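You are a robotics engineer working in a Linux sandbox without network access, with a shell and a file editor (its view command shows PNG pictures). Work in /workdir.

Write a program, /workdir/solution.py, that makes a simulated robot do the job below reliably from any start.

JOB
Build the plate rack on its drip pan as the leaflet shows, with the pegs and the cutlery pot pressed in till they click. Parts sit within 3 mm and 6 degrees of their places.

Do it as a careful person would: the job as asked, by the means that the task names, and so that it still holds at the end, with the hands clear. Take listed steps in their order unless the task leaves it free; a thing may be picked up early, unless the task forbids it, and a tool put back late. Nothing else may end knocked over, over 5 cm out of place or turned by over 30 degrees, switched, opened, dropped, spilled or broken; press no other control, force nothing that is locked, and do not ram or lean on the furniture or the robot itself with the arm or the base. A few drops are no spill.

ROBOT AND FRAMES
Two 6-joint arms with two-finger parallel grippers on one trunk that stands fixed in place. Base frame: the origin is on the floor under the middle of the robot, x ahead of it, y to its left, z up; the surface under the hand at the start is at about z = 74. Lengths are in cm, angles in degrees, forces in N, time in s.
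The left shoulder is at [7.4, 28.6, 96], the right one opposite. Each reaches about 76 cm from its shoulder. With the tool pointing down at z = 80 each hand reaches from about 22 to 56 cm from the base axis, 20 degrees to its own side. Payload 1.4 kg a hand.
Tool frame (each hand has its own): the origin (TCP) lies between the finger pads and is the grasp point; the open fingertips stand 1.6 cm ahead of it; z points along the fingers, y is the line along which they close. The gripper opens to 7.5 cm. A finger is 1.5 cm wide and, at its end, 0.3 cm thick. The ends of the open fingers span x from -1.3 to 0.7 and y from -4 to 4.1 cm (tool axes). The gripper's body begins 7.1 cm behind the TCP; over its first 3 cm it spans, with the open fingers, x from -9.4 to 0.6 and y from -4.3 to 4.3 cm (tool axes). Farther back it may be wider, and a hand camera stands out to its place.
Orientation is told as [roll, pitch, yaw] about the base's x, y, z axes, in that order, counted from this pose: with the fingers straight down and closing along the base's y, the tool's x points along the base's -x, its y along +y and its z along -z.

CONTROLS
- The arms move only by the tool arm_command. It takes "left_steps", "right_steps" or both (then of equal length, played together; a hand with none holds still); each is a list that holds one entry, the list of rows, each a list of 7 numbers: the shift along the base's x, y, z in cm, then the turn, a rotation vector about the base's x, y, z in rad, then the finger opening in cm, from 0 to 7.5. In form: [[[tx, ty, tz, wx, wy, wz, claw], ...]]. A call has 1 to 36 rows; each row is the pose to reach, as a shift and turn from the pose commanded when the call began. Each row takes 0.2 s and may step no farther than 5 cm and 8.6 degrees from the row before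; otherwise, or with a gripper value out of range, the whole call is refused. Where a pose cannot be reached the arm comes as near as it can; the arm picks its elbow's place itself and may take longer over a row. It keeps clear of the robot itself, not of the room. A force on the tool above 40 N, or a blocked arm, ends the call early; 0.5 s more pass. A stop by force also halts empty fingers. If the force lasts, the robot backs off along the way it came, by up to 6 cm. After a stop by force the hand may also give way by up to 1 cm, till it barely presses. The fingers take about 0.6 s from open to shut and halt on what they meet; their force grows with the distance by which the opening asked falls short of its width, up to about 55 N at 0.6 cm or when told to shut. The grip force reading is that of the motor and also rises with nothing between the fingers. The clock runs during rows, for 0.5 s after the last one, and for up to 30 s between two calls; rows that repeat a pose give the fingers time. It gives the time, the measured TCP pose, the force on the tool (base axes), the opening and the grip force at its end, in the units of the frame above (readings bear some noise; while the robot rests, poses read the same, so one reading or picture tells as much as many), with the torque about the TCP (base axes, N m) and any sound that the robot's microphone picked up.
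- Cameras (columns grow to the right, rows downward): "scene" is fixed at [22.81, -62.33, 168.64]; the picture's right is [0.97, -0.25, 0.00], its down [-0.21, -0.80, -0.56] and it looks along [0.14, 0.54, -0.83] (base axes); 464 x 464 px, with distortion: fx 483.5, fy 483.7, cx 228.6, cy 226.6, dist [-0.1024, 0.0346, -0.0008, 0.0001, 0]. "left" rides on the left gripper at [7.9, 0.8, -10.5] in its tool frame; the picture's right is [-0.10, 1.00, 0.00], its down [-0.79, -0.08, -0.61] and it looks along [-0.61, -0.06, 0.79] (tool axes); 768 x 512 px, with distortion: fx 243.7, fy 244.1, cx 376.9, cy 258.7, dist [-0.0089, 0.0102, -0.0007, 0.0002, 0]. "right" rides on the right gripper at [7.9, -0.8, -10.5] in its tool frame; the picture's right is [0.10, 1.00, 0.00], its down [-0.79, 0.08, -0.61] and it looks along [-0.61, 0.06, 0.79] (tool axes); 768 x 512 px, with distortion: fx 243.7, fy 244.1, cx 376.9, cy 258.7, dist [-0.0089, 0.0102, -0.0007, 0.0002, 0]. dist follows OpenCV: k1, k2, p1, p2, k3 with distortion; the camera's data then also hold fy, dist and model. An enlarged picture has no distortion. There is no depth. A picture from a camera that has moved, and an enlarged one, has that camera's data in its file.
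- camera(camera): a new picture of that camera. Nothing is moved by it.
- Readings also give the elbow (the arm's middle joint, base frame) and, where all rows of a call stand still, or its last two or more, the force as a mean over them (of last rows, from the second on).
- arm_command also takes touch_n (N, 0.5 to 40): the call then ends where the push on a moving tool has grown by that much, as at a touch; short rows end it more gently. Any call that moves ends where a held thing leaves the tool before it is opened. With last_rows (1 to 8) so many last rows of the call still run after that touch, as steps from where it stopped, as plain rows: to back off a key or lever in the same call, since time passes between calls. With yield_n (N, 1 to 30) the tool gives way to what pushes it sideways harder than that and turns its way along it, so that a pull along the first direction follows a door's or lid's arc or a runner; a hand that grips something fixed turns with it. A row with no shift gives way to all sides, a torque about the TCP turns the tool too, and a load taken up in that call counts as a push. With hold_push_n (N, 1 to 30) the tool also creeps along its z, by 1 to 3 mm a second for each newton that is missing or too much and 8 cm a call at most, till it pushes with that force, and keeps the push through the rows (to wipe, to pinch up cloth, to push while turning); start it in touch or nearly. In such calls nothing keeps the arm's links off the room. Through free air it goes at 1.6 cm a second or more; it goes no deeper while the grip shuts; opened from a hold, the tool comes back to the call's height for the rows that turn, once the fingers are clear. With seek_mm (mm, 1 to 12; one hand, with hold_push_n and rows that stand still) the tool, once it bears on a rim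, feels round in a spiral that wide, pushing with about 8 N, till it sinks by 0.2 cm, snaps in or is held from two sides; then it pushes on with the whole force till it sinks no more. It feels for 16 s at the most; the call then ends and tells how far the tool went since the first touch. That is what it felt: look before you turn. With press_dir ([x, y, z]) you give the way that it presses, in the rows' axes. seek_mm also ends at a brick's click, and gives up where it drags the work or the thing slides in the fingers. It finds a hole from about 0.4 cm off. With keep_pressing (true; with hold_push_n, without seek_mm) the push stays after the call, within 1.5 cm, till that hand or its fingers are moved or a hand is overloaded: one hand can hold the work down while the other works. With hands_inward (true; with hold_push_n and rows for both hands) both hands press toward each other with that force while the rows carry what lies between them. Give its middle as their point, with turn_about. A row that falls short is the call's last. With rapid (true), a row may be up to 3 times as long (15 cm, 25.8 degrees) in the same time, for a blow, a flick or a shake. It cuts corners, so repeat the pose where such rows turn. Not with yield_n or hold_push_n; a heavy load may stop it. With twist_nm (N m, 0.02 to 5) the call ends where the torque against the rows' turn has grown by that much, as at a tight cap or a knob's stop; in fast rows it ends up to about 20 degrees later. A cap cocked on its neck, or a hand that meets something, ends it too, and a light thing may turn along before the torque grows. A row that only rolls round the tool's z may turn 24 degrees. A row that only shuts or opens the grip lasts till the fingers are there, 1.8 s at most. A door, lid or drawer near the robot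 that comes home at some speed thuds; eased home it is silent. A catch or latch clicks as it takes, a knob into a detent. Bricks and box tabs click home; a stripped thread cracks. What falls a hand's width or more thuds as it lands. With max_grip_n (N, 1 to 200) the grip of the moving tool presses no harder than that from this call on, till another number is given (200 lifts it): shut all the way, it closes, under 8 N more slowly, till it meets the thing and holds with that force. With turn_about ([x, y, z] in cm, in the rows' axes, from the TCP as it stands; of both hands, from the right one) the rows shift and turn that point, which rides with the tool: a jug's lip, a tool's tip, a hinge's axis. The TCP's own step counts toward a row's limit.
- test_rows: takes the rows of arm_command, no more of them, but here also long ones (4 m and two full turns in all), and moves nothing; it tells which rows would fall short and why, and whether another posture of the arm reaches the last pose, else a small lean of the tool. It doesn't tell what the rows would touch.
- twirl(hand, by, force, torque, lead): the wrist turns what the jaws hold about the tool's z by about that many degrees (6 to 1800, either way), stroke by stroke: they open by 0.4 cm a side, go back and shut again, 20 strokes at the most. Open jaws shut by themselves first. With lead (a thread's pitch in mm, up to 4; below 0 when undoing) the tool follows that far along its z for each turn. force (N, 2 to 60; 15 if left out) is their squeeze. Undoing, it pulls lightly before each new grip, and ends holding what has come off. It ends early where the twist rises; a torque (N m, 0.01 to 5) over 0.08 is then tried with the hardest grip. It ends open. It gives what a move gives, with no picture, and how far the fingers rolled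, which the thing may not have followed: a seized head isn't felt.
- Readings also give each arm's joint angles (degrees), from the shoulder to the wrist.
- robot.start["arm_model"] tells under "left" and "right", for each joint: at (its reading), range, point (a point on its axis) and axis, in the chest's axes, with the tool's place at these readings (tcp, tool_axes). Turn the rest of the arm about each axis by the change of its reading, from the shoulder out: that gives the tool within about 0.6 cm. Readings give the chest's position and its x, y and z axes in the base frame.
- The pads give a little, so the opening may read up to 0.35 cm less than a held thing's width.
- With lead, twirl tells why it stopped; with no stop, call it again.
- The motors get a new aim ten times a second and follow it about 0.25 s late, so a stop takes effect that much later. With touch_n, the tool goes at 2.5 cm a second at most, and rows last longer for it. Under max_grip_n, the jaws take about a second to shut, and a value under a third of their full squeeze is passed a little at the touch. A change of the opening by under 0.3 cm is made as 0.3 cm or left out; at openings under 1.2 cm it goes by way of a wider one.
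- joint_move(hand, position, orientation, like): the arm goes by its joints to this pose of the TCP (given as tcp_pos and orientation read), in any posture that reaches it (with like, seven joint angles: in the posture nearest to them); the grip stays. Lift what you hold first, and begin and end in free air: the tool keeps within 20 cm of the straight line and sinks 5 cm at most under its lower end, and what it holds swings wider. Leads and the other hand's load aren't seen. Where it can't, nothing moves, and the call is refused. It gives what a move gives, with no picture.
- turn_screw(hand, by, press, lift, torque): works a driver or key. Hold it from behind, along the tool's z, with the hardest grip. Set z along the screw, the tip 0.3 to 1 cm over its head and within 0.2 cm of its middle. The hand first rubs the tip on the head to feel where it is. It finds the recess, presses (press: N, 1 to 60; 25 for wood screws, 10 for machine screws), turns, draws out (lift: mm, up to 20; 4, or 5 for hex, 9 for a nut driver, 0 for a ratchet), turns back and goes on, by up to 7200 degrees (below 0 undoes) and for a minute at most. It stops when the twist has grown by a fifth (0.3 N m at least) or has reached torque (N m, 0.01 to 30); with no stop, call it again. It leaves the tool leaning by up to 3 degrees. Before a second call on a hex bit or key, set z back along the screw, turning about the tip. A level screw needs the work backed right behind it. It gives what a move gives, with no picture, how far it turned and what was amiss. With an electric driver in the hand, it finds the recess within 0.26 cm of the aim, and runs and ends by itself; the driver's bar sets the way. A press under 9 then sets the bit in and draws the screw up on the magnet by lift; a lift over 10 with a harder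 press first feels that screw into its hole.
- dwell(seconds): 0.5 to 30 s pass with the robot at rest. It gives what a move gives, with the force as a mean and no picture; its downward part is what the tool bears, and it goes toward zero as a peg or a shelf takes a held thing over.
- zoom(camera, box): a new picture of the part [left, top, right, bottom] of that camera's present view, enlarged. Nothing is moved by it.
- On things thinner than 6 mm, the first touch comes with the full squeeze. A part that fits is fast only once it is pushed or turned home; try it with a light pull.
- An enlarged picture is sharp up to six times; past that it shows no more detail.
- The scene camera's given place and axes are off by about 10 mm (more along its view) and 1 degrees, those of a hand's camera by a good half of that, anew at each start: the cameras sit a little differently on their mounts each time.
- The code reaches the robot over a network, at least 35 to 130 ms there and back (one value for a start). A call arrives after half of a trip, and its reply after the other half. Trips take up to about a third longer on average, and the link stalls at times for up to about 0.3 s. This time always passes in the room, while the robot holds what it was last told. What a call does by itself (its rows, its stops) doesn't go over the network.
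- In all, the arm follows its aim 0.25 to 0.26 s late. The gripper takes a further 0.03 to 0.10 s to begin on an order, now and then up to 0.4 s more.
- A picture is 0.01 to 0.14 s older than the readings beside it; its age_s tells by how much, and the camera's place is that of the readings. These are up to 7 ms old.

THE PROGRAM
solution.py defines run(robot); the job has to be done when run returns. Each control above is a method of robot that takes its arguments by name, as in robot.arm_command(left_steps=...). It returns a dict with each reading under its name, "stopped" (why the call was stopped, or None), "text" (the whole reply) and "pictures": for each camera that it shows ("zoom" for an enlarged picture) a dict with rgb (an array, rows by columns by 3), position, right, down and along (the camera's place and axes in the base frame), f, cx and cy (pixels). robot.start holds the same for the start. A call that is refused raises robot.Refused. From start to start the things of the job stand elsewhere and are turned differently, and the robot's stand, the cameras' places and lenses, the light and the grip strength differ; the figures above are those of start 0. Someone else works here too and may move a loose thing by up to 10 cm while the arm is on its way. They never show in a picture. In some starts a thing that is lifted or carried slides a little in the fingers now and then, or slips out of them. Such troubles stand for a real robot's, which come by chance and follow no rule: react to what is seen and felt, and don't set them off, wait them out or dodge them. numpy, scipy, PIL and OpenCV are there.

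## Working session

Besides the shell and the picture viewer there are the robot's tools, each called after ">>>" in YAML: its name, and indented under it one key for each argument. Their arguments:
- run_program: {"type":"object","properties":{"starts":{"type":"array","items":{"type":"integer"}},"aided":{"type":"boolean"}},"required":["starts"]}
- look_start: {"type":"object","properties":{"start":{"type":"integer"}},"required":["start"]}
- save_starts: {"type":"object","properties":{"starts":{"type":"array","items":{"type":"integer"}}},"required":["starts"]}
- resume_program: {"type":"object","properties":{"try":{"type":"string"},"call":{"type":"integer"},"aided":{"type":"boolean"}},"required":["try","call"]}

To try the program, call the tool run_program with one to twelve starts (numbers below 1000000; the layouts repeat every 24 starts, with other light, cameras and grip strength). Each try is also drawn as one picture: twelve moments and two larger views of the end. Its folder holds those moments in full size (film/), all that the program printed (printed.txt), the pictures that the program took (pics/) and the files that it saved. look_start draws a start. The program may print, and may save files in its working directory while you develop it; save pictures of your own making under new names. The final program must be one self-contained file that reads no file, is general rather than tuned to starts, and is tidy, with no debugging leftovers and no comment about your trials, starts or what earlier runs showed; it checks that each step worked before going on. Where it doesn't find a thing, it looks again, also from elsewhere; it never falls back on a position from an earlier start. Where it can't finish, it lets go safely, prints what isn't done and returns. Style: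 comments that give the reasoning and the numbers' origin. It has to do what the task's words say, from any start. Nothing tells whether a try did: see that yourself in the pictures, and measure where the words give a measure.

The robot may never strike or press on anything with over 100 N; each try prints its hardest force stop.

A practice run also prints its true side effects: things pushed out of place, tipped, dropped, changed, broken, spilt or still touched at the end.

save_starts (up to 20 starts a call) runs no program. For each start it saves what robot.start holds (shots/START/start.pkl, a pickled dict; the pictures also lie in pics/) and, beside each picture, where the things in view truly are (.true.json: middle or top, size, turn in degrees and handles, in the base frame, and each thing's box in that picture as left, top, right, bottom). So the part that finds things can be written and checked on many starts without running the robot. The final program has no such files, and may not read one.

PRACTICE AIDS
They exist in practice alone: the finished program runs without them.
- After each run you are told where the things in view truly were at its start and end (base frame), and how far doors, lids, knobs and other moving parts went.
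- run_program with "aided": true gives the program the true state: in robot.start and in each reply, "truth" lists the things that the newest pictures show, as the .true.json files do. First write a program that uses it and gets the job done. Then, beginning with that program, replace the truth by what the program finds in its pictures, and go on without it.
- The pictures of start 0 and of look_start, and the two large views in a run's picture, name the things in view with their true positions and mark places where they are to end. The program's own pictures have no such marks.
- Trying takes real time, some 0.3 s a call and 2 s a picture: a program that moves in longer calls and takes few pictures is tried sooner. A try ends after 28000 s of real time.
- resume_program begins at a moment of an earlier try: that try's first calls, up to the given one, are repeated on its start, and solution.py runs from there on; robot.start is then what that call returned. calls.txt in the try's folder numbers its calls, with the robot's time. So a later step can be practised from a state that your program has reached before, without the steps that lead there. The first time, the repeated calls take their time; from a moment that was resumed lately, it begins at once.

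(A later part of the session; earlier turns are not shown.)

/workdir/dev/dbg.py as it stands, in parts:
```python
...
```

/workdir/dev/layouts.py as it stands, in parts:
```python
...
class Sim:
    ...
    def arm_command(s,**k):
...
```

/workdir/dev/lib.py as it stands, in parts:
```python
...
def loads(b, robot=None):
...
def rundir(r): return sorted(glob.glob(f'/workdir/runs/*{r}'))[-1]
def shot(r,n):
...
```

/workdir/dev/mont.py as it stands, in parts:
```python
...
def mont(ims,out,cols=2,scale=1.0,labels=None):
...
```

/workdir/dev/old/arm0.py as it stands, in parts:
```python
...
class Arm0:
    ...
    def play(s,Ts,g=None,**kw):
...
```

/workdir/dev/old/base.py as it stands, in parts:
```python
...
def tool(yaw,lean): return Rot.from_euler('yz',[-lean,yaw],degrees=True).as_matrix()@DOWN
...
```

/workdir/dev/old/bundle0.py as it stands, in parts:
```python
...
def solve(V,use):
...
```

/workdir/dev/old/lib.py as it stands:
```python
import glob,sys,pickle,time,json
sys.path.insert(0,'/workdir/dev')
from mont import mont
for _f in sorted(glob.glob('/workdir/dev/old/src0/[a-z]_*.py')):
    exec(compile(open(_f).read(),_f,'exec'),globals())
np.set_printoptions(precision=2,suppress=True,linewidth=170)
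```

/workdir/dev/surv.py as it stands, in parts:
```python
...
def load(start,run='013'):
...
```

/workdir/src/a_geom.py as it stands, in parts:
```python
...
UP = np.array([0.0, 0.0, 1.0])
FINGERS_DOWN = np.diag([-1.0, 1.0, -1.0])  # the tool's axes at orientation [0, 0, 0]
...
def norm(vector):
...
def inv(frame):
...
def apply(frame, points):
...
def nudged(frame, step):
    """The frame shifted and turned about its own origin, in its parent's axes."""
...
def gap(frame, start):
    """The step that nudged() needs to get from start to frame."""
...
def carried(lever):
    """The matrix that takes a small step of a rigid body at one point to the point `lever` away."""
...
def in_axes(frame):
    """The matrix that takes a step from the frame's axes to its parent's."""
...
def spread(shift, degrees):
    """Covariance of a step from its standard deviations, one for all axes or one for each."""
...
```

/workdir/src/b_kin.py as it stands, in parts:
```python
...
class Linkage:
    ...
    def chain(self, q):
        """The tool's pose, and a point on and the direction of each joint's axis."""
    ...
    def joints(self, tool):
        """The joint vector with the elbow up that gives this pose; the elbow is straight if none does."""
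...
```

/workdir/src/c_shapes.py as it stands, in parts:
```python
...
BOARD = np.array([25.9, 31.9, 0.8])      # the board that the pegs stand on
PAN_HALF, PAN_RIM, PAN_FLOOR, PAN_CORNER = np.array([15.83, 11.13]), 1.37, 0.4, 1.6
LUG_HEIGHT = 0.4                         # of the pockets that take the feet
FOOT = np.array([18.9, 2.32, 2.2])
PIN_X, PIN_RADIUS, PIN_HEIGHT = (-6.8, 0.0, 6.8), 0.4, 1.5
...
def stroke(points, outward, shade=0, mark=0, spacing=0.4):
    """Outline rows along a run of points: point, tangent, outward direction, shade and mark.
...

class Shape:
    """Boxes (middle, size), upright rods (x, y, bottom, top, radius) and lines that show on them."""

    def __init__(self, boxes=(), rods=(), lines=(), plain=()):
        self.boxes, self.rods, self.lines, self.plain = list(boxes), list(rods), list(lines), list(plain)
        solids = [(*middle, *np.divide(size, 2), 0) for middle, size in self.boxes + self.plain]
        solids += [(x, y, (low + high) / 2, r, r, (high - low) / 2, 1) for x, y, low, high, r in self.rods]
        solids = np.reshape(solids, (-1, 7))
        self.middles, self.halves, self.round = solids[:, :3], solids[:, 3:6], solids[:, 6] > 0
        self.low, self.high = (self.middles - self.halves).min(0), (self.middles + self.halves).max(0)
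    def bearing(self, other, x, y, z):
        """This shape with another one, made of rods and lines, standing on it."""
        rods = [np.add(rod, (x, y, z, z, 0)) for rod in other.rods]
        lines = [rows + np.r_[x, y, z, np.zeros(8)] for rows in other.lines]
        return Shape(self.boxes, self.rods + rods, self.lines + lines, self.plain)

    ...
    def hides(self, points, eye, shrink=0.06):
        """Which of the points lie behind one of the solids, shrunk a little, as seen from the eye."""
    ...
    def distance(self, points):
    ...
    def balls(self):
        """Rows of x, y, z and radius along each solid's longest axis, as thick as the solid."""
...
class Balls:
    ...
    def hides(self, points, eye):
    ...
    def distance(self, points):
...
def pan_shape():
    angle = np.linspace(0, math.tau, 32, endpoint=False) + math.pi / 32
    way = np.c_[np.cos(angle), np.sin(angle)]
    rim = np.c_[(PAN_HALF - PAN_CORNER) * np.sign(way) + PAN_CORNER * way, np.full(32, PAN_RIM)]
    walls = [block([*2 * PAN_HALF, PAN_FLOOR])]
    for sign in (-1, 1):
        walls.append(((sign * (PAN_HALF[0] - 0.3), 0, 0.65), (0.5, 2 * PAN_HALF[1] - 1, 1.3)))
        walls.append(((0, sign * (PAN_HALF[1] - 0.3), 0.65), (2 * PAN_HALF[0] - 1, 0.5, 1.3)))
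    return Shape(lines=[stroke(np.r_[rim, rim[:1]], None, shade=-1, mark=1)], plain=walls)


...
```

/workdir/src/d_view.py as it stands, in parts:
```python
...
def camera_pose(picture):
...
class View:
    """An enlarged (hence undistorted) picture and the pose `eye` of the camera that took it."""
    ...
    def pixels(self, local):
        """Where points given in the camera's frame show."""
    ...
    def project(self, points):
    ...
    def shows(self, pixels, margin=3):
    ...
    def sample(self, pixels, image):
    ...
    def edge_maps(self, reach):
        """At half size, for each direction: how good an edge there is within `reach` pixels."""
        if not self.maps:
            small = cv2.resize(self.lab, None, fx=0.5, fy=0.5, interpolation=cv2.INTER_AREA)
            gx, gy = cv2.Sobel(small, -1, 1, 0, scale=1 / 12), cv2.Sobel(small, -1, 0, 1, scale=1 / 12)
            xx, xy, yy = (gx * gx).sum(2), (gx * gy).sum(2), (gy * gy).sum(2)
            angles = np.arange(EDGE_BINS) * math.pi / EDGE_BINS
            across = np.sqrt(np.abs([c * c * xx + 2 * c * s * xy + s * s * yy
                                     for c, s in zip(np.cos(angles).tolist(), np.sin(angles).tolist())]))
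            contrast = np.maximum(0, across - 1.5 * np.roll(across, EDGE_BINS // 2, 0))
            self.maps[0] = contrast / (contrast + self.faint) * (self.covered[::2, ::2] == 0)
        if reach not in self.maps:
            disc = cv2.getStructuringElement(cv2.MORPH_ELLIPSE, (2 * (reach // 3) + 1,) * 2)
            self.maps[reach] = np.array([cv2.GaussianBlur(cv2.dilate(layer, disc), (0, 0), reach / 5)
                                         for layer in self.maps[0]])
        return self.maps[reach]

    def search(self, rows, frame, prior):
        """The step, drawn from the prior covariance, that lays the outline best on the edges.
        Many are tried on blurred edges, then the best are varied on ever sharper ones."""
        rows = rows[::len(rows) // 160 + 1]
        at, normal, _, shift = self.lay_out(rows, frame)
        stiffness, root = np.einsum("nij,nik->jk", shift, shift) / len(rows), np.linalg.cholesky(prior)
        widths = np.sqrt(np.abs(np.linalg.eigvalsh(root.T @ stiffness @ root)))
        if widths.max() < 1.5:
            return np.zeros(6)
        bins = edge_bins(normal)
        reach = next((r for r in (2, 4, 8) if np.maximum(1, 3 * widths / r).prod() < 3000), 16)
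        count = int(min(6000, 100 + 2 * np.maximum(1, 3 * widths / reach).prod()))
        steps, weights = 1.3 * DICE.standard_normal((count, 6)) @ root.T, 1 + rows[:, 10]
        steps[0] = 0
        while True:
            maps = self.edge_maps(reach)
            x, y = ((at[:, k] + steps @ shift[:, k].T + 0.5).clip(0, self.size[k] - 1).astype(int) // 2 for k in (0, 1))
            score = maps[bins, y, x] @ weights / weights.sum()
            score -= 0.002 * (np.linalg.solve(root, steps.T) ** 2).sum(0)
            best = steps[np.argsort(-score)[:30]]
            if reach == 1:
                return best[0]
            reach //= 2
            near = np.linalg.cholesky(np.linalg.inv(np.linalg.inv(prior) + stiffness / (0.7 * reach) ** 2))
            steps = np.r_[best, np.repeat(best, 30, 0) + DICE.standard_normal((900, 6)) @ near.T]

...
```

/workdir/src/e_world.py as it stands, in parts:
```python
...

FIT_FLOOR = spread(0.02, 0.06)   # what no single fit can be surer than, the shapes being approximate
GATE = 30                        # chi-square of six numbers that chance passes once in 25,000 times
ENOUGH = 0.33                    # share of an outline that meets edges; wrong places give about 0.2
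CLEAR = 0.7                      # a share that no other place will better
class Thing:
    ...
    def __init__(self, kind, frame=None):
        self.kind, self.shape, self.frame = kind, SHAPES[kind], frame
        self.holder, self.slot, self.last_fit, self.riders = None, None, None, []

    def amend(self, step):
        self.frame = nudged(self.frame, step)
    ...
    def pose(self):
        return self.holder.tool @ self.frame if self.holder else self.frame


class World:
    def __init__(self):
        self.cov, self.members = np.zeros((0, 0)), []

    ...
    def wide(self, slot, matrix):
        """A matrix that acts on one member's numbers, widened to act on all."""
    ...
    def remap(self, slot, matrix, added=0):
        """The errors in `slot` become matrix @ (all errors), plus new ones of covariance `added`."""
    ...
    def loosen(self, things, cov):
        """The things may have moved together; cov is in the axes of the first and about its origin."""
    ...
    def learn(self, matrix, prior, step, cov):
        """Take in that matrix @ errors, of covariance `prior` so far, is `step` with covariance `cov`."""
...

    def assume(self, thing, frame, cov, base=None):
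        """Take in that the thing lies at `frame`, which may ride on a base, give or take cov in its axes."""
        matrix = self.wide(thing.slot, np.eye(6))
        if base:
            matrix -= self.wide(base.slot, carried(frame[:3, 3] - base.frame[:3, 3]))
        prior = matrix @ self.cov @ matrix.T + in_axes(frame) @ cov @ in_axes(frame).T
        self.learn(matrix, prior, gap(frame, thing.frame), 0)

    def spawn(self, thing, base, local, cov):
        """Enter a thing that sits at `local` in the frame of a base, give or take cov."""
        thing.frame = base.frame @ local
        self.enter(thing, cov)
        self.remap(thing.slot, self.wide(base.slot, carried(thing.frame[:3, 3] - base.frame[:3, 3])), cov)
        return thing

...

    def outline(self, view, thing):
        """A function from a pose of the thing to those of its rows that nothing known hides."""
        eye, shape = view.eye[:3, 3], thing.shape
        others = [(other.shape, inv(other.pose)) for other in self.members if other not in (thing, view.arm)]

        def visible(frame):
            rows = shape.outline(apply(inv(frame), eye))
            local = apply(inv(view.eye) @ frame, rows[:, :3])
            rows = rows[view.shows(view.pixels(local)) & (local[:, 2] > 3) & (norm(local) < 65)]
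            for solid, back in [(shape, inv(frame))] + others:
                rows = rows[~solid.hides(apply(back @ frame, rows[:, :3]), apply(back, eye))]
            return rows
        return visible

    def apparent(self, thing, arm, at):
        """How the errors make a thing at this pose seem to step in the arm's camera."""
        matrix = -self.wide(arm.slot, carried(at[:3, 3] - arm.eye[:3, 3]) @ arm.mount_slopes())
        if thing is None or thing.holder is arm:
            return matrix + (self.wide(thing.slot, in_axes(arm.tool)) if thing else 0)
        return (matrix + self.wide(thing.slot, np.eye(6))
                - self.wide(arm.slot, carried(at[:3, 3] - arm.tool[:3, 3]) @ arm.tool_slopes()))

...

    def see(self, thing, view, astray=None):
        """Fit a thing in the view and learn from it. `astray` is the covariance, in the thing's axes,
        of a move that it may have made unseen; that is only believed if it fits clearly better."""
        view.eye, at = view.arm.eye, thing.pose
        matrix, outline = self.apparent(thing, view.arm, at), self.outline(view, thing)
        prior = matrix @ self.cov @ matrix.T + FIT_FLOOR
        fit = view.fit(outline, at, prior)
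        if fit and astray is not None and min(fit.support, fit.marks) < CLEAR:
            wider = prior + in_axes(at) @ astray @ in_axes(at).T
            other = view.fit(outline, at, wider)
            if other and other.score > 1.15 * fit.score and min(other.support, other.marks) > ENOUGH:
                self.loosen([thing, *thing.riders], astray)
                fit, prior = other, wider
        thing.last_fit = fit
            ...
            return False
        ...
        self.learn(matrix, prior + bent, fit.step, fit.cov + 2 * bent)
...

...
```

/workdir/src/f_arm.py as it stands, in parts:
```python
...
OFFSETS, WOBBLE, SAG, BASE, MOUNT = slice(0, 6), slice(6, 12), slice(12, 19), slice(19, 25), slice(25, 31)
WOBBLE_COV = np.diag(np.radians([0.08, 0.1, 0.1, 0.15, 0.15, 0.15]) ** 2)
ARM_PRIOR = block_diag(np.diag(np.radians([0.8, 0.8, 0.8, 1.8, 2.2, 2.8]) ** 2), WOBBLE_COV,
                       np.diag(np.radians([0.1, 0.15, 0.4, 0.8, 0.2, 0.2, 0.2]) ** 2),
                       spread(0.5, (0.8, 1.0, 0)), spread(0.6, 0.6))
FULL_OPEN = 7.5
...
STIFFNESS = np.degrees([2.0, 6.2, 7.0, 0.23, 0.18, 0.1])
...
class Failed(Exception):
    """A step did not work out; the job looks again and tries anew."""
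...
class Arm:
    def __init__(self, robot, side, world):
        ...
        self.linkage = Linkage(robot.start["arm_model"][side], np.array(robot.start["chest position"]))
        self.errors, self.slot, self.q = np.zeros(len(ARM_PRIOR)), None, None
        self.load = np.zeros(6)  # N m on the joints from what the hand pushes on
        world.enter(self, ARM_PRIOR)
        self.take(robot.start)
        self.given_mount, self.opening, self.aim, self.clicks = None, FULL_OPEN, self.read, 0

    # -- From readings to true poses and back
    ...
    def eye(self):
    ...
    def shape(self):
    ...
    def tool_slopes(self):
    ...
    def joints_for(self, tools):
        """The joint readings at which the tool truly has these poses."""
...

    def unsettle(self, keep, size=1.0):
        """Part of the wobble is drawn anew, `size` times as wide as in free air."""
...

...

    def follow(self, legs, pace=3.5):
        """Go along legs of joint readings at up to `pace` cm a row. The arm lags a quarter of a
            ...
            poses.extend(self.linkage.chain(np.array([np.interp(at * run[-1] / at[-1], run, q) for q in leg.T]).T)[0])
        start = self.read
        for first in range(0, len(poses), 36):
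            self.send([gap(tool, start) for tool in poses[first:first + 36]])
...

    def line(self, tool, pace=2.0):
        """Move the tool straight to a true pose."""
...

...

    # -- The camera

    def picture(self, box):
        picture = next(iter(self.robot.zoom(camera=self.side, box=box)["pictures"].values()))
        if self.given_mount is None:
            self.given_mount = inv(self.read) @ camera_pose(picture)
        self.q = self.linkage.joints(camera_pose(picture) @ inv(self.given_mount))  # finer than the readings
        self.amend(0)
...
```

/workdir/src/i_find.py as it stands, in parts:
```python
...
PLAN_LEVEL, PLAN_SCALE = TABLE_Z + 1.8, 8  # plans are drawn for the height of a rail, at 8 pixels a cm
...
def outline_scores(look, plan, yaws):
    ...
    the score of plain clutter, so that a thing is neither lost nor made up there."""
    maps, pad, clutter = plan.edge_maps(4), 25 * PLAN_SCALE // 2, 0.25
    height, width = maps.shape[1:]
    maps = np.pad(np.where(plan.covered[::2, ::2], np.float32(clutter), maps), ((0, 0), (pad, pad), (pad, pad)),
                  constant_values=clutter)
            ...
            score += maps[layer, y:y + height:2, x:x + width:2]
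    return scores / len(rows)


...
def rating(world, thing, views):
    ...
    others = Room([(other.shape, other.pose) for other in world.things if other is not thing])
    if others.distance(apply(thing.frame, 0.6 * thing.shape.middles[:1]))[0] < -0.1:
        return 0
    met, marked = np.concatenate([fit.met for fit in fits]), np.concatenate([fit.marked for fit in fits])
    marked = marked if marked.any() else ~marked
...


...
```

View /workdir/tmp/a.png

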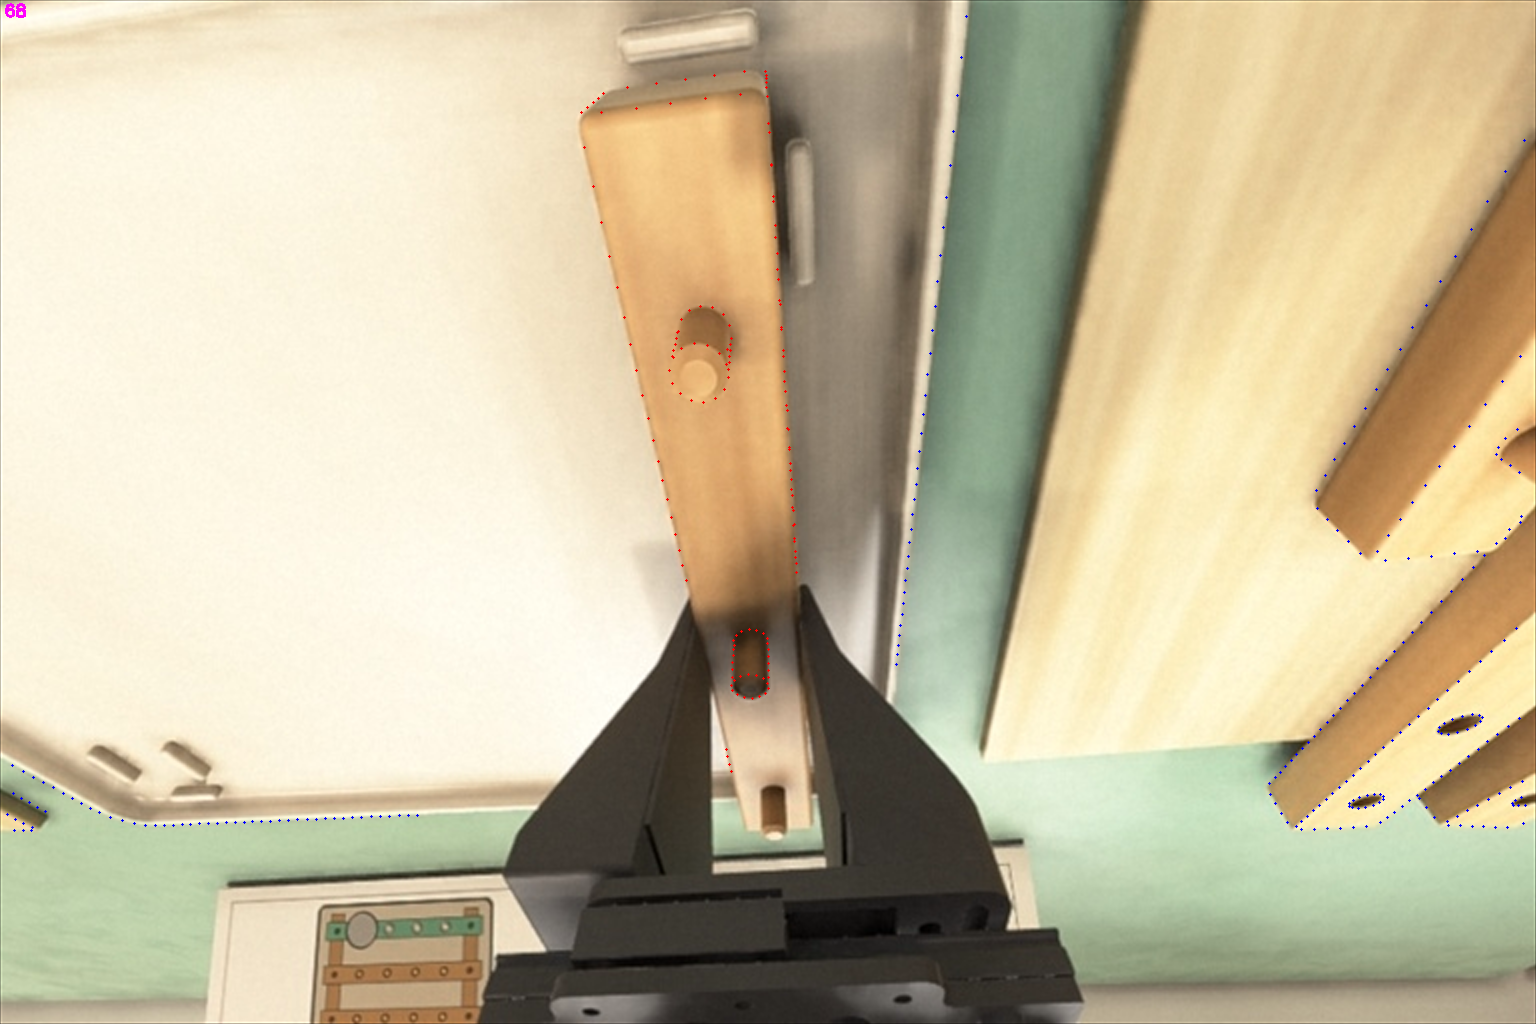

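```bash
cd /workdir; cat > tmp/lug.py <<'E'
import sys;sys.path.insert(0,'/workdir/dev')
from dbg import *
# rectified views of pockets at lug-top level, in pan coords
ims=[];lab=[];Z=float(sys.argv[1])
for run in ('014_start1','014_start2','014_start4'):
  best=[]
  for f in sorted(glob.glob(rundir(run)+'/look/*.pkl')):
    n=int(f[-8:-4])
    if n<38 or n>200: continue
    D=shot(run,n);job=loads(D['post']);arm=[a for a in job.arms if a.side==D['side']][0]
    if len(job.pan.riders)>1: break
    v=View(D['pic'],arm.eye)
    for sx in(-1,1):
      for sy in(-1,1):
        p=apply(job.pan.frame,(12*sx,8.5*sy,Z));d=norm(p-arm.eye[:3,3]);px=v.project(p)
        if v.shows(px,35) and px[1]<300: best.append((d,n,sx,sy,v,job.pan.frame))
  used=[]
  for d,n,sx,sy,v,F in sorted(best,key=lambda b:b[0]):
    if sum(1 for u in used if u[0]==(sx,sy))>=1 and any(u[0]==(sx,sy) and abs(u[1]-d)<5 for u in used): continue
    used.append(((sx,sy),d))
    x,y=np.meshgrid(np.arange(9.5,16.5,1/50),np.arange(12,5.5,-1/50))
    o=v.sample(v.project(apply(F,np.dstack([x*sx,y*sy,0*x+Z]))),v.rgb);o=np.clip((o.astype(float)-120)*1.9,0,255).astype(np.uint8)
    for X in (12-1.16,12+1.16,15.83): cv2.line(o,(int((X-9.5)*50),0),(int((X-9.5)*50),400),(255,0,0),1)
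    for Y in (9.45,11.13): cv2.line(o,(0,int((12-Y)*50)),(400,int((12-Y)*50)),(255,0,0),1)
    e=apply(inv(F),v.eye[:3,3])*[sx,sy,1]
    ims.append(o);lab.append(f'{run[-1]}:{n} e{e.round(0)}')
    if len(used)==4: break
mont(ims,'/workdir/tmp/a.png',4,1,lab)
E
python tmp/lug.py 0.9
```

```text
Traceback (most recent call last):
  File "/workdir/tmp/lug.py", line 15, in <module>
    p=apply(job.pan.frame,(12*sx,8.5*sy,Z));d=norm(p-arm.eye[:3,3]);px=v.project(p)
  File "/workdir/src/a_geom.py", line 61, in apply
    return np.asarray(points, float) @ frame[:3, :3].T + frame[:3, 3]
                                       ~~~~~^^^^^^^^
TypeError: 'NoneType' object is not subscriptable
```

View /workdir/tmp/a.png

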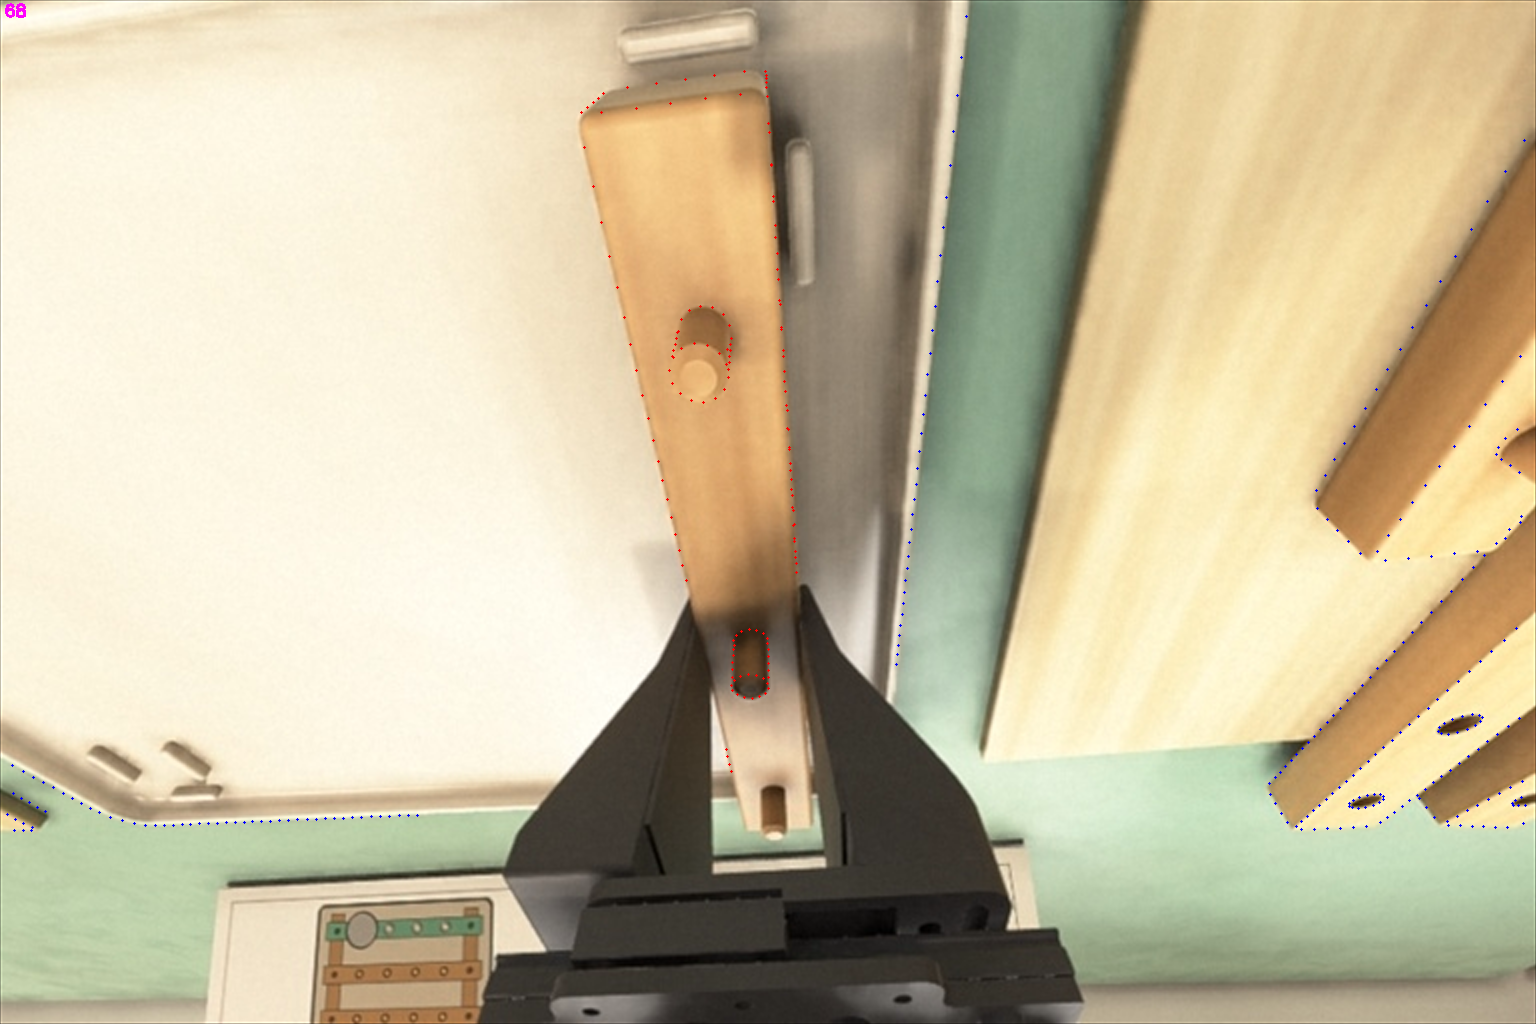

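```bash
cd /workdir; sed -i 's/if n<38 or n>200/if n<42 or n>200/' tmp/lug.py; python tmp/lug.py 0.9 && echo ok
```

```text
ok
```

View /workdir/tmp/a.png

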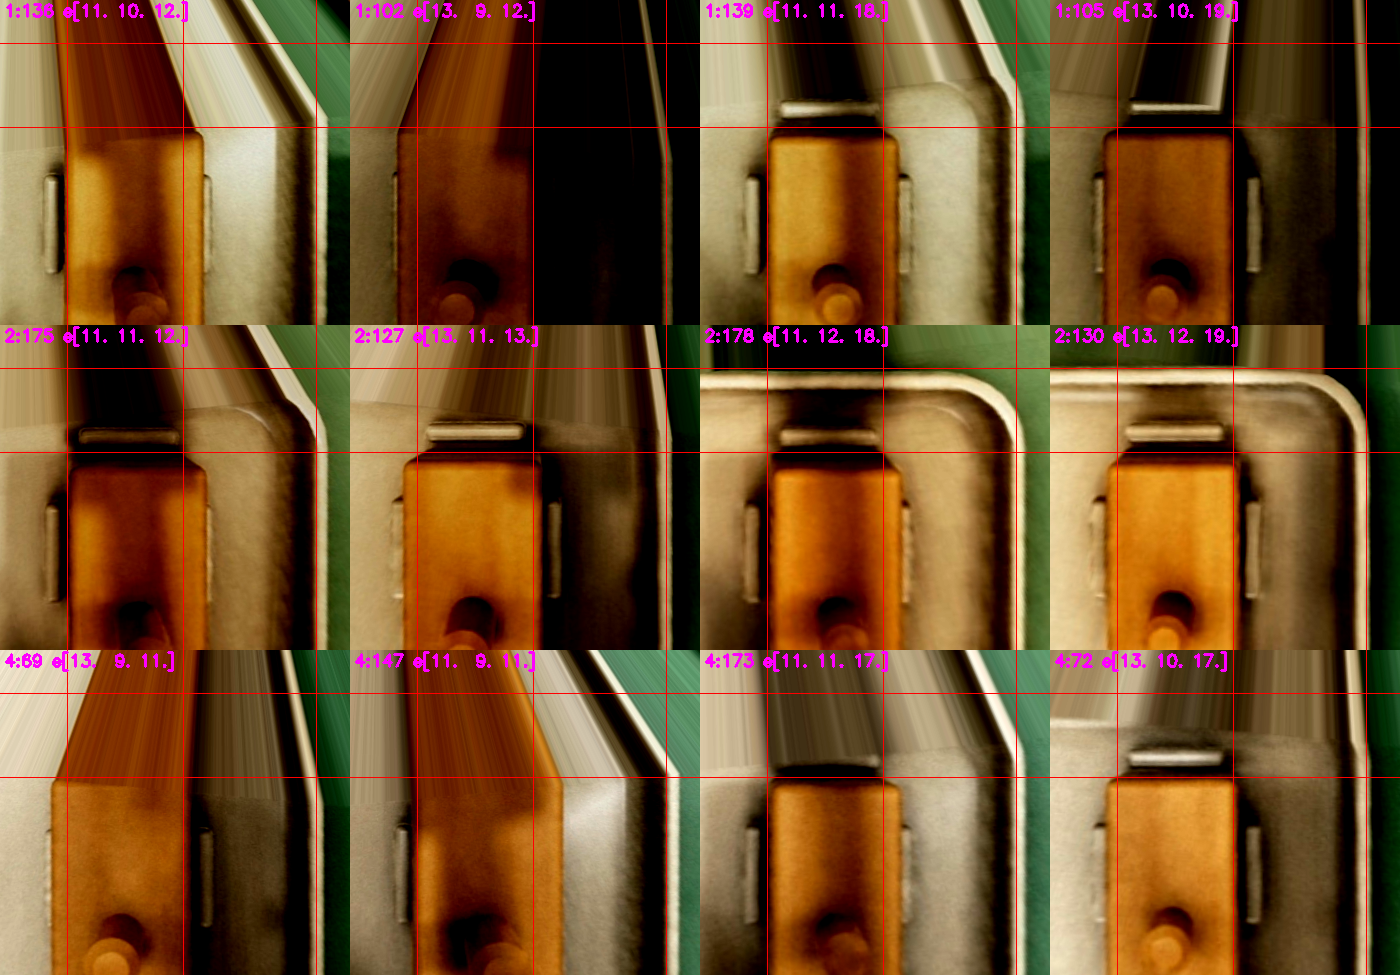

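```bash
cd /workdir; mkdir -p dev/old/src1; cp src/* dev/old/src1/; cat > tmp/ed.py <<'E'
def ed(f,*pairs):
    p='/workdir/'+f;s=open(p).read()
    for a,b in zip(pairs[::2],pairs[1::2]):
        assert s.count(a)==1,(f,s.count(a),a)
        s=s.replace(a,b)
    open(p,'w').write(s)
def cut(f,a,b,new):
    """replace from marker a up to (not including) marker b (None = end)"""
    p='/workdir/'+f;s=open(p).read();assert s.count(a)==1,(f,s.count(a),a)
    i=s.index(a);j=s.index(b,i) if b else len(s)
    open(p,'w').write(s[:i]+new+s[j:])
E
cat > tmp/e1.py <<'E'
from ed import *
ed('src/c_shapes.py',
'np.array([15.83, 11.13]), 1.37','np.array([15.77, 11.08]), 1.37',
'LUG_HEIGHT = 0.4                         # of the pockets that take the feet\n',
'''LUG_HEIGHT = 0.55                        # three lugs in each corner take a foot's end: middles, half sizes
LUGS = [((10.46, 7.55), (0.15, 1.0)), ((13.54, 7.55), (0.15, 1.0)), ((12.0, 9.82), (1.0, 0.15))]
''',
'''    return Shape(lines=[stroke(np.r_[rim, rim[:1]], None, shade=-1, mark=1)], plain=walls)
''','''    ring = np.array([(1, 1), (-1, 1), (-1, -1), (1, -1), (1, 1)])
    lugs = [stroke(np.c_[corner * middle + ring * half, [PAN_FLOOR + LUG_HEIGHT] * 5], None, shade=-1, spacing=0.5)
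            for corner in ring[:4] for middle, half in LUGS]
    return Shape(lines=[stroke(np.r_[rim, rim[:1]], None, shade=-1, mark=1), *lugs], plain=walls)
''')
ed('src/d_view.py',
'"""At half size, for each direction: how good an edge there is within `reach` pixels."""','"""At half size, for each direction: how good an edge (0 to 255) there is within `reach` pixels."""',
'self.maps[0] = contrast / (contrast + self.faint) * (self.covered[::2, ::2] == 0)','self.maps[0] = np.uint8(255 * contrast / (contrast + self.faint) * (self.covered[::2, ::2] == 0))',
'score = maps[bins, y, x] @ weights / weights.sum()','score = maps[bins, y, x] @ weights / (255 * weights.sum())')
ed('src/i_find.py',
'25 * PLAN_SCALE // 2, 0.25','25 * PLAN_SCALE // 2, 64',
'np.float32(clutter)','np.uint8(clutter)',
'return scores / len(rows)','return scores / (255 * len(rows))',
'''    if others.distance(apply(thing.frame, 0.6 * thing.shape.middles[:1]))[0] < -0.1:
        return 0
''','''    balls = thing.shape.balls()
    sunk = others.distance(apply(thing.frame, 0.6 * thing.shape.middles[:1]))[0] < -0.1
    if sunk or (others.distance(apply(thing.frame, balls[:, :3])) - balls[:, 3]).min() > BOARD[2] + 0.7:
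        return 0  # nothing lies inside another thing, or floats higher than a board would hold it
''')

ed('src/e_world.py',
'''FIT_FLOOR = spread(0.02, 0.06)   # what no single fit can be surer than, the shapes being approximate
''','''FIT_FLOOR = spread(0.02, 0.06)   # what no single fit can be surer than, the shapes being approximate
PILE_FLOOR = spread(0.07, 0.25)  # likewise for parts that lie on each other with play and are fitted as one
''',
'''        self.holder, self.slot, self.last_fit, self.riders = None, None, None, []
''','''        self.holder, self.slot, self.last_fit, self.riders = None, None, None, []
        self.origin = self.collar = None  # the pose that it was taken from; the slot of a peg that is still in it
''',
'''        return self.holder.tool @ self.frame if self.holder else self.frame
''','''        return self.holder.tool @ self.frame if self.holder else self.frame

    def quality(self, fit):
        """How well a fit bears the thing out. The marks of round parts are too faint to ask for."""
        return fit.support if "peg" in self.kind or self.kind == "pot" else min(fit.support, fit.marks)
''')
cut('src/e_world.py','    def assume(self','    def spawn(',
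'''    def slopes(self, thing, point):
        """How the errors make a thing step at this point, in the base's axes."""
        own, arm = carried(point - thing.pose[:3, 3]), thing.holder
        if not arm:
            return self.wide(thing.slot, own)
        return (self.wide(thing.slot, own @ in_axes(arm.tool))
                + self.wide(arm.slot, carried(point - arm.tool[:3, 3]) @ arm.tool_slopes()))

    def assume(self, thing, base, point, step, cov, axes=slice(6)):
        """Take in that the thing lies a step farther from its base than thought, give or take cov."""
        matrix = (self.slopes(thing, point) - self.slopes(base, point))[axes]
        self.learn(matrix, matrix @ self.cov @ matrix.T + cov, step, 0)

''')
cut('src/e_world.py','    def outline(self, view','    def apparent(',
'''    def outline(self, view, thing, riders=()):
        """A function from a pose of the thing to those of its rows, and of its riders', that nothing known hides."""
        eye, group = view.eye[:3, 3], [(member.shape, inv(thing.pose) @ member.pose) for member in (thing, *riders)]
        others = [(other.shape, inv(other.pose)) for other in self.members if other not in (thing, view.arm, *riders)]

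        def visible(frame):
            rows = np.vstack([moved_rows(local, shape.outline(apply(inv(frame @ local), eye))) for shape, local in group])
            ahead = apply(inv(view.eye) @ frame, rows[:, :3])
            rows = rows[view.shows(view.pixels(ahead)) & (ahead[:, 2] > 3) & (norm(ahead) < 65)]
            for solid, back in [(shape, inv(frame @ local)) for shape, local in group] + others:
                rows = rows[~solid.hides(apply(back @ frame, rows[:, :3]), apply(back, eye))]
            return rows
        return visible

''')
cut('src/e_world.py','    def see(self, thing',None,
'''    def see(self, thing, view, astray=None, riders=()):
        """Fit a thing, with any riders as one, in the view and learn from it. `astray` is the covariance, in
        the thing's axes, of a move that it may have made unseen; that is only believed if it fits clearly better."""
        view.eye, at = view.arm.eye, thing.pose
        matrix, outline = self.apparent(thing, view.arm, at), self.outline(view, thing, riders)
        prior = matrix @ self.cov @ matrix.T + (PILE_FLOOR if riders else FIT_FLOOR)
        fit = view.fit(outline, at, prior)
        if fit and astray is not None and thing.quality(fit) < CLEAR:
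            wider = prior + in_axes(at) @ astray @ in_axes(at).T
            other = view.fit(outline, at, wider)
            if other and other.score > 1.15 * fit.score and thing.quality(other) > ENOUGH:
                self.loosen([thing, *thing.riders], astray)
                fit, prior = other, wider
        thing.last_fit = fit
        if not fit or thing.quality(fit) < ENOUGH or fit.step @ np.linalg.solve(prior, fit.step) > GATE:
            return False
        # A long step is taken along slopes that only hold for short ones, so less is learnt from it.
        bent = spread(0.04 * norm(fit.step[:3]), 0.04 * math.degrees(norm(fit.step[3:])))
        self.learn(matrix, prior + bent, fit.step, fit.cov + 2 * bent)
        return True

    def swap_if_better(self, thing, view, lookalikes):
        """Put a thing that was just seen at one of the poses that look much the same (given in its own
        frame), if its marks show clearly better there. Tells whether they do."""
        outline, loose = self.outline(view, thing, thing.riders), spread(0.25, 1)
        fits = [(view.fit(outline, frame, loose), frame) for frame in thing.frame @ np.array([pose(), *lookalikes])]
        now = fits[0][0]
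        better = [(fit, frame) for fit, frame in fits
                  if now and fit and fit.marks > now.marks + 0.08 and fit.support > now.support - 0.03 and fit.score > 0.9 * now.score]
        if better:
            fit, frame = max(better, key=lambda pair: pair[0].marks)
            move = nudged(frame, fit.step) @ inv(thing.frame)
            for member in (thing, *thing.riders):
                self.remap(member.slot, self.slopes(member, (move @ member.frame)[:3, 3]))
                member.frame = move @ member.frame
            self.loosen([thing, *thing.riders], loose)
        return bool(better)
''')
ed('src/c_shapes.py','''class Shape:
''','''def moved_rows(frame, rows):
    return np.c_[apply(frame, rows[:, :3]), rows[:, 3:6] @ frame[:3, :3].T, rows[:, 6:9] @ frame[:3, :3].T, rows[:, 9:]]


class Shape:
''','lines = [rows + np.r_[x, y, z, np.zeros(8)] for rows in other.lines]','lines = [moved_rows(pose((x, y, z)), rows) for rows in other.lines]')

ed('src/f_arm.py',
'''WOBBLE_COV = np.diag(np.radians([0.08, 0.1, 0.1, 0.15, 0.15, 0.15]) ** 2)
ARM_PRIOR = block_diag(np.diag(np.radians([0.8, 0.8, 0.8, 1.8, 2.2, 2.8]) ** 2), WOBBLE_COV,
''','''WOBBLE_SPREAD = np.radians([0.12, 0.1, 0.1, 0.15, 0.15, 0.15])
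PLAY = math.radians(0.14)  # the first joint's wobble is its backlash, this much to either side
ARM_PRIOR = block_diag(np.diag(np.radians([0.8, 0.8, 0.8, 1.8, 2.2, 2.8]) ** 2), np.diag(WOBBLE_SPREAD ** 2),
''',
'''        self.errors, self.slot, self.q = np.zeros(len(ARM_PRIOR)), None, None
''','''        self.errors, self.slot, self.q = np.zeros(len(ARM_PRIOR)), None, np.zeros(6)
''',
'''        self.given_mount, self.opening, self.aim, self.clicks = None, FULL_OPEN, self.read, 0
''','''        self.given_mount = inv(self.read) @ camera_pose(robot.start["pictures"][side])
        self.aim = self.read     # what the present command would read in free air, on average
        self.opening, self.clicks = FULL_OPEN, 0
''')
cut('src/f_arm.py','    def unsettle(','    def follow(',
'''    def rewobble(self, keep, fresh, mean):
        slot, step = self.slot[WOBBLE], np.zeros(len(self.errors))
        self.world.remap(slot, self.world.wide(slot, keep * np.eye(6)), np.diag(fresh ** 2))
        step[WOBBLE] = mean - self.errors[WOBBLE]
        self.amend(step)

    def unsettle(self, keep, size=1.0):
        """Part of the wobble is drawn anew, `size` times as wide as in free air."""
        self.rewobble(keep, math.sqrt(1 - keep ** 2) * size * WOBBLE_SPREAD, keep * self.errors[WOBBLE])

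    def take(self, reply):
        orientation = Rotation.from_euler("xyz", reply[self.side + "_orientation"], degrees=True).as_matrix()
        self.read = pose(reply[self.side + "_tcp_pos"], orientation @ FINGERS_DOWN)
        self.width = reply[self.side + "_grip_width"]
        self.force = np.array(reply.get(self.side + "_mean force") or reply[self.side + "_ft_force"], float)
        turned, self.q = self.linkage.joints(self.read) - self.q, self.linkage.joints(self.read)
        # The wobble is mostly new after the joints have turned by 20 degrees.
        keep = np.full(6, 0.93 * math.exp(-norm(turned) / 0.35))
        fresh, mean = np.sqrt(1 - keep ** 2) * WOBBLE_SPREAD, keep * self.errors[WOBBLE]
        # No weight loads the first joint, so in a slow turn its link stays put till the motor has crossed the play.
        left = self.errors[WOBBLE][0] - turned[0]
        keep[0], fresh[0], mean[0] = (0, WOBBLE_SPREAD[0], 0) if abs(turned[0]) > 12 * PLAY else (
            0.95 if abs(left) < PLAY else 0.3, 0.3 * PLAY, np.clip(left, -PLAY, PLAY))
        self.rewobble(keep, fresh, mean)

    # -- Moves

    def send(self, steps, opening=None, free=True):
        """Play steps from the commanded pose. Each move lands about 0.6 mm off by chance and keeps about
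        half of the last one's miss, so a reading in free air counts for 0.6 in what the aim is taken to be."""
        self.opening = float(np.clip(self.opening if opening is None else opening, 0, FULL_OPEN))
        rows = [[*map(float, step), self.opening] for step in steps]
        reply = self.robot.arm_command(**{self.side + "_steps": [rows]})
        self.take(reply)
        self.aim = nudged(self.aim, steps[-1])
        self.aim = nudged(self.aim, gap(self.read, self.aim) * (1 if reply["stopped"] else 0.6 * free))
        self.clicks += any("heard" in line and ("snap" in line or "click" in line) for line in reply["text"].splitlines())
        if reply["stopped"]:
            raise Failed(f"the {self.side} arm stopped: {reply['stopped']}")

''')
cut('src/f_arm.py','        start = self.read\n','    # -- The camera',
'''        start = self.aim
        for first in range(0, len(poses), 36):
            self.send([gap(tool, start) for tool in poses[first:first + 36]], free=first + 36 >= len(poses))
            start = poses[first:first + 36][-1]

    def line(self, tool, pace=2.0):
        """Move the tool straight toward a true pose, as far as the joints allow. Tells whether they allow all of it."""
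        step = gap(tool, self.tool)
        leg = self.joints_for(np.array([nudged(self.tool, step * part) for part in np.linspace(0, 1, 12)]))
        slack = self.linkage.slack(leg)
        count = np.cumprod(slack >= min(0.5, slack[0])).sum()
        if count > 1:
            self.follow([leg[:count]], pace)
        return count == len(leg)

    def steer(self, tool, free=True):
        """A short, slow step to a true pose, and a rest. The first joint's motor takes up its play where the
        link has to turn, and else waits in the middle of it. The aim allows for the springs' giving way to the load."""
        q = self.joints_for(tool)
        q[0] += self.errors[WOBBLE][0] + np.clip(3 * (q[0] - self.q[0]), -PLAY, PLAY)
        step = gap(self.linkage.chain(q - self.load / STIFFNESS)[0], self.aim)
        count = min(35, 2 + int(max(norm(step[:3]) / 0.5, norm(step[3:]) / 0.05)))
        self.send([step * part for part in [*np.linspace(0, 1, count + 1)[1:], 1]], free=free)

    def settle(self, tool, within):
        """Bring the tool's point to within so many cm of its place, or as near as two steps get."""
        for _ in range(2):
            if norm(gap(tool, self.tool)[:3]) > within:
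                self.steer(tool)

    def push(self, tool, force, through):
        """Hold the tool at its true pose against an upward force on the line through a point."""
        _, points, axes = self.linkage.chain(self.q)
        self.load = (np.cross(through - points, force * UP) * axes).sum(-1) / 100
        self.steer(tool, free=False)

    def grip(self, opening):
        self.send([np.zeros(6)], opening, free=False)

''')
ed('src/f_arm.py','''        if self.given_mount is None:
            self.given_mount = inv(self.read) @ camera_pose(picture)
''','')
E
cd tmp && python e1.py && cd .. && python -c "
import sys;sys.path.insert(0,'dev')
from lib import *
ST=pickle.load(open('shots/1/start.pkl','rb'));print(ST['pictures'].keys(),ST['pictures']['left'].keys())
C=pickle.load(open('runs/014_start1/calls.pkl','rb'))
print(C[317][2]['text'])"
```

```text
dict_keys(['scene', 'right', 'left']) dict_keys(['position', 'right', 'down', 'along', 'f', 'cx', 'cy', 'fy', 'dist', 'model', 'age_s', 'rgb'])
t: 425.4
left_tcp_pos: [43.09, 19.33, 85.47]
left_orientation: [-1.0, -31.1, -18.5]
left_ft_force: [0.1, 0.0, 12.8]
left_torque: [-0.05, -0.26, 0.05]
left_grip_width: 1.15
left_gripper_force: 54.2
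left_joint angles: [15.2, 14.3, 0.0, 121.1, 13.6, 87.3, -2.8]
left_elbow: [14.19, 27.8, 121.6]
right_tcp_pos: [23.15, -47.52, 97.29]
right_orientation: [0.3, 4.5, -42.3]
right_ft_force: [-0.2, 0.4, 0.6]
right_torque: [0.01, -0.02, 0.01]
right_grip_width: 7.5
right_gripper_force: 0.0
right_joint angles: [-45.2, 7.9, 0.0, 98.7, 77.9, 89.9, -2.9]
right_elbow: [9.98, -34.0, 122.21]
left joints allow a turn about the tool's z of: [120.0, -120.0]
chest position: [-0.01, -0.02, 96.0]
chest axes: [[1.0, 0.0, 0.0001], [0.0, 1.0, 0.0001], [-0.0001, -0.0001, 1.0]]
heard: snap
```

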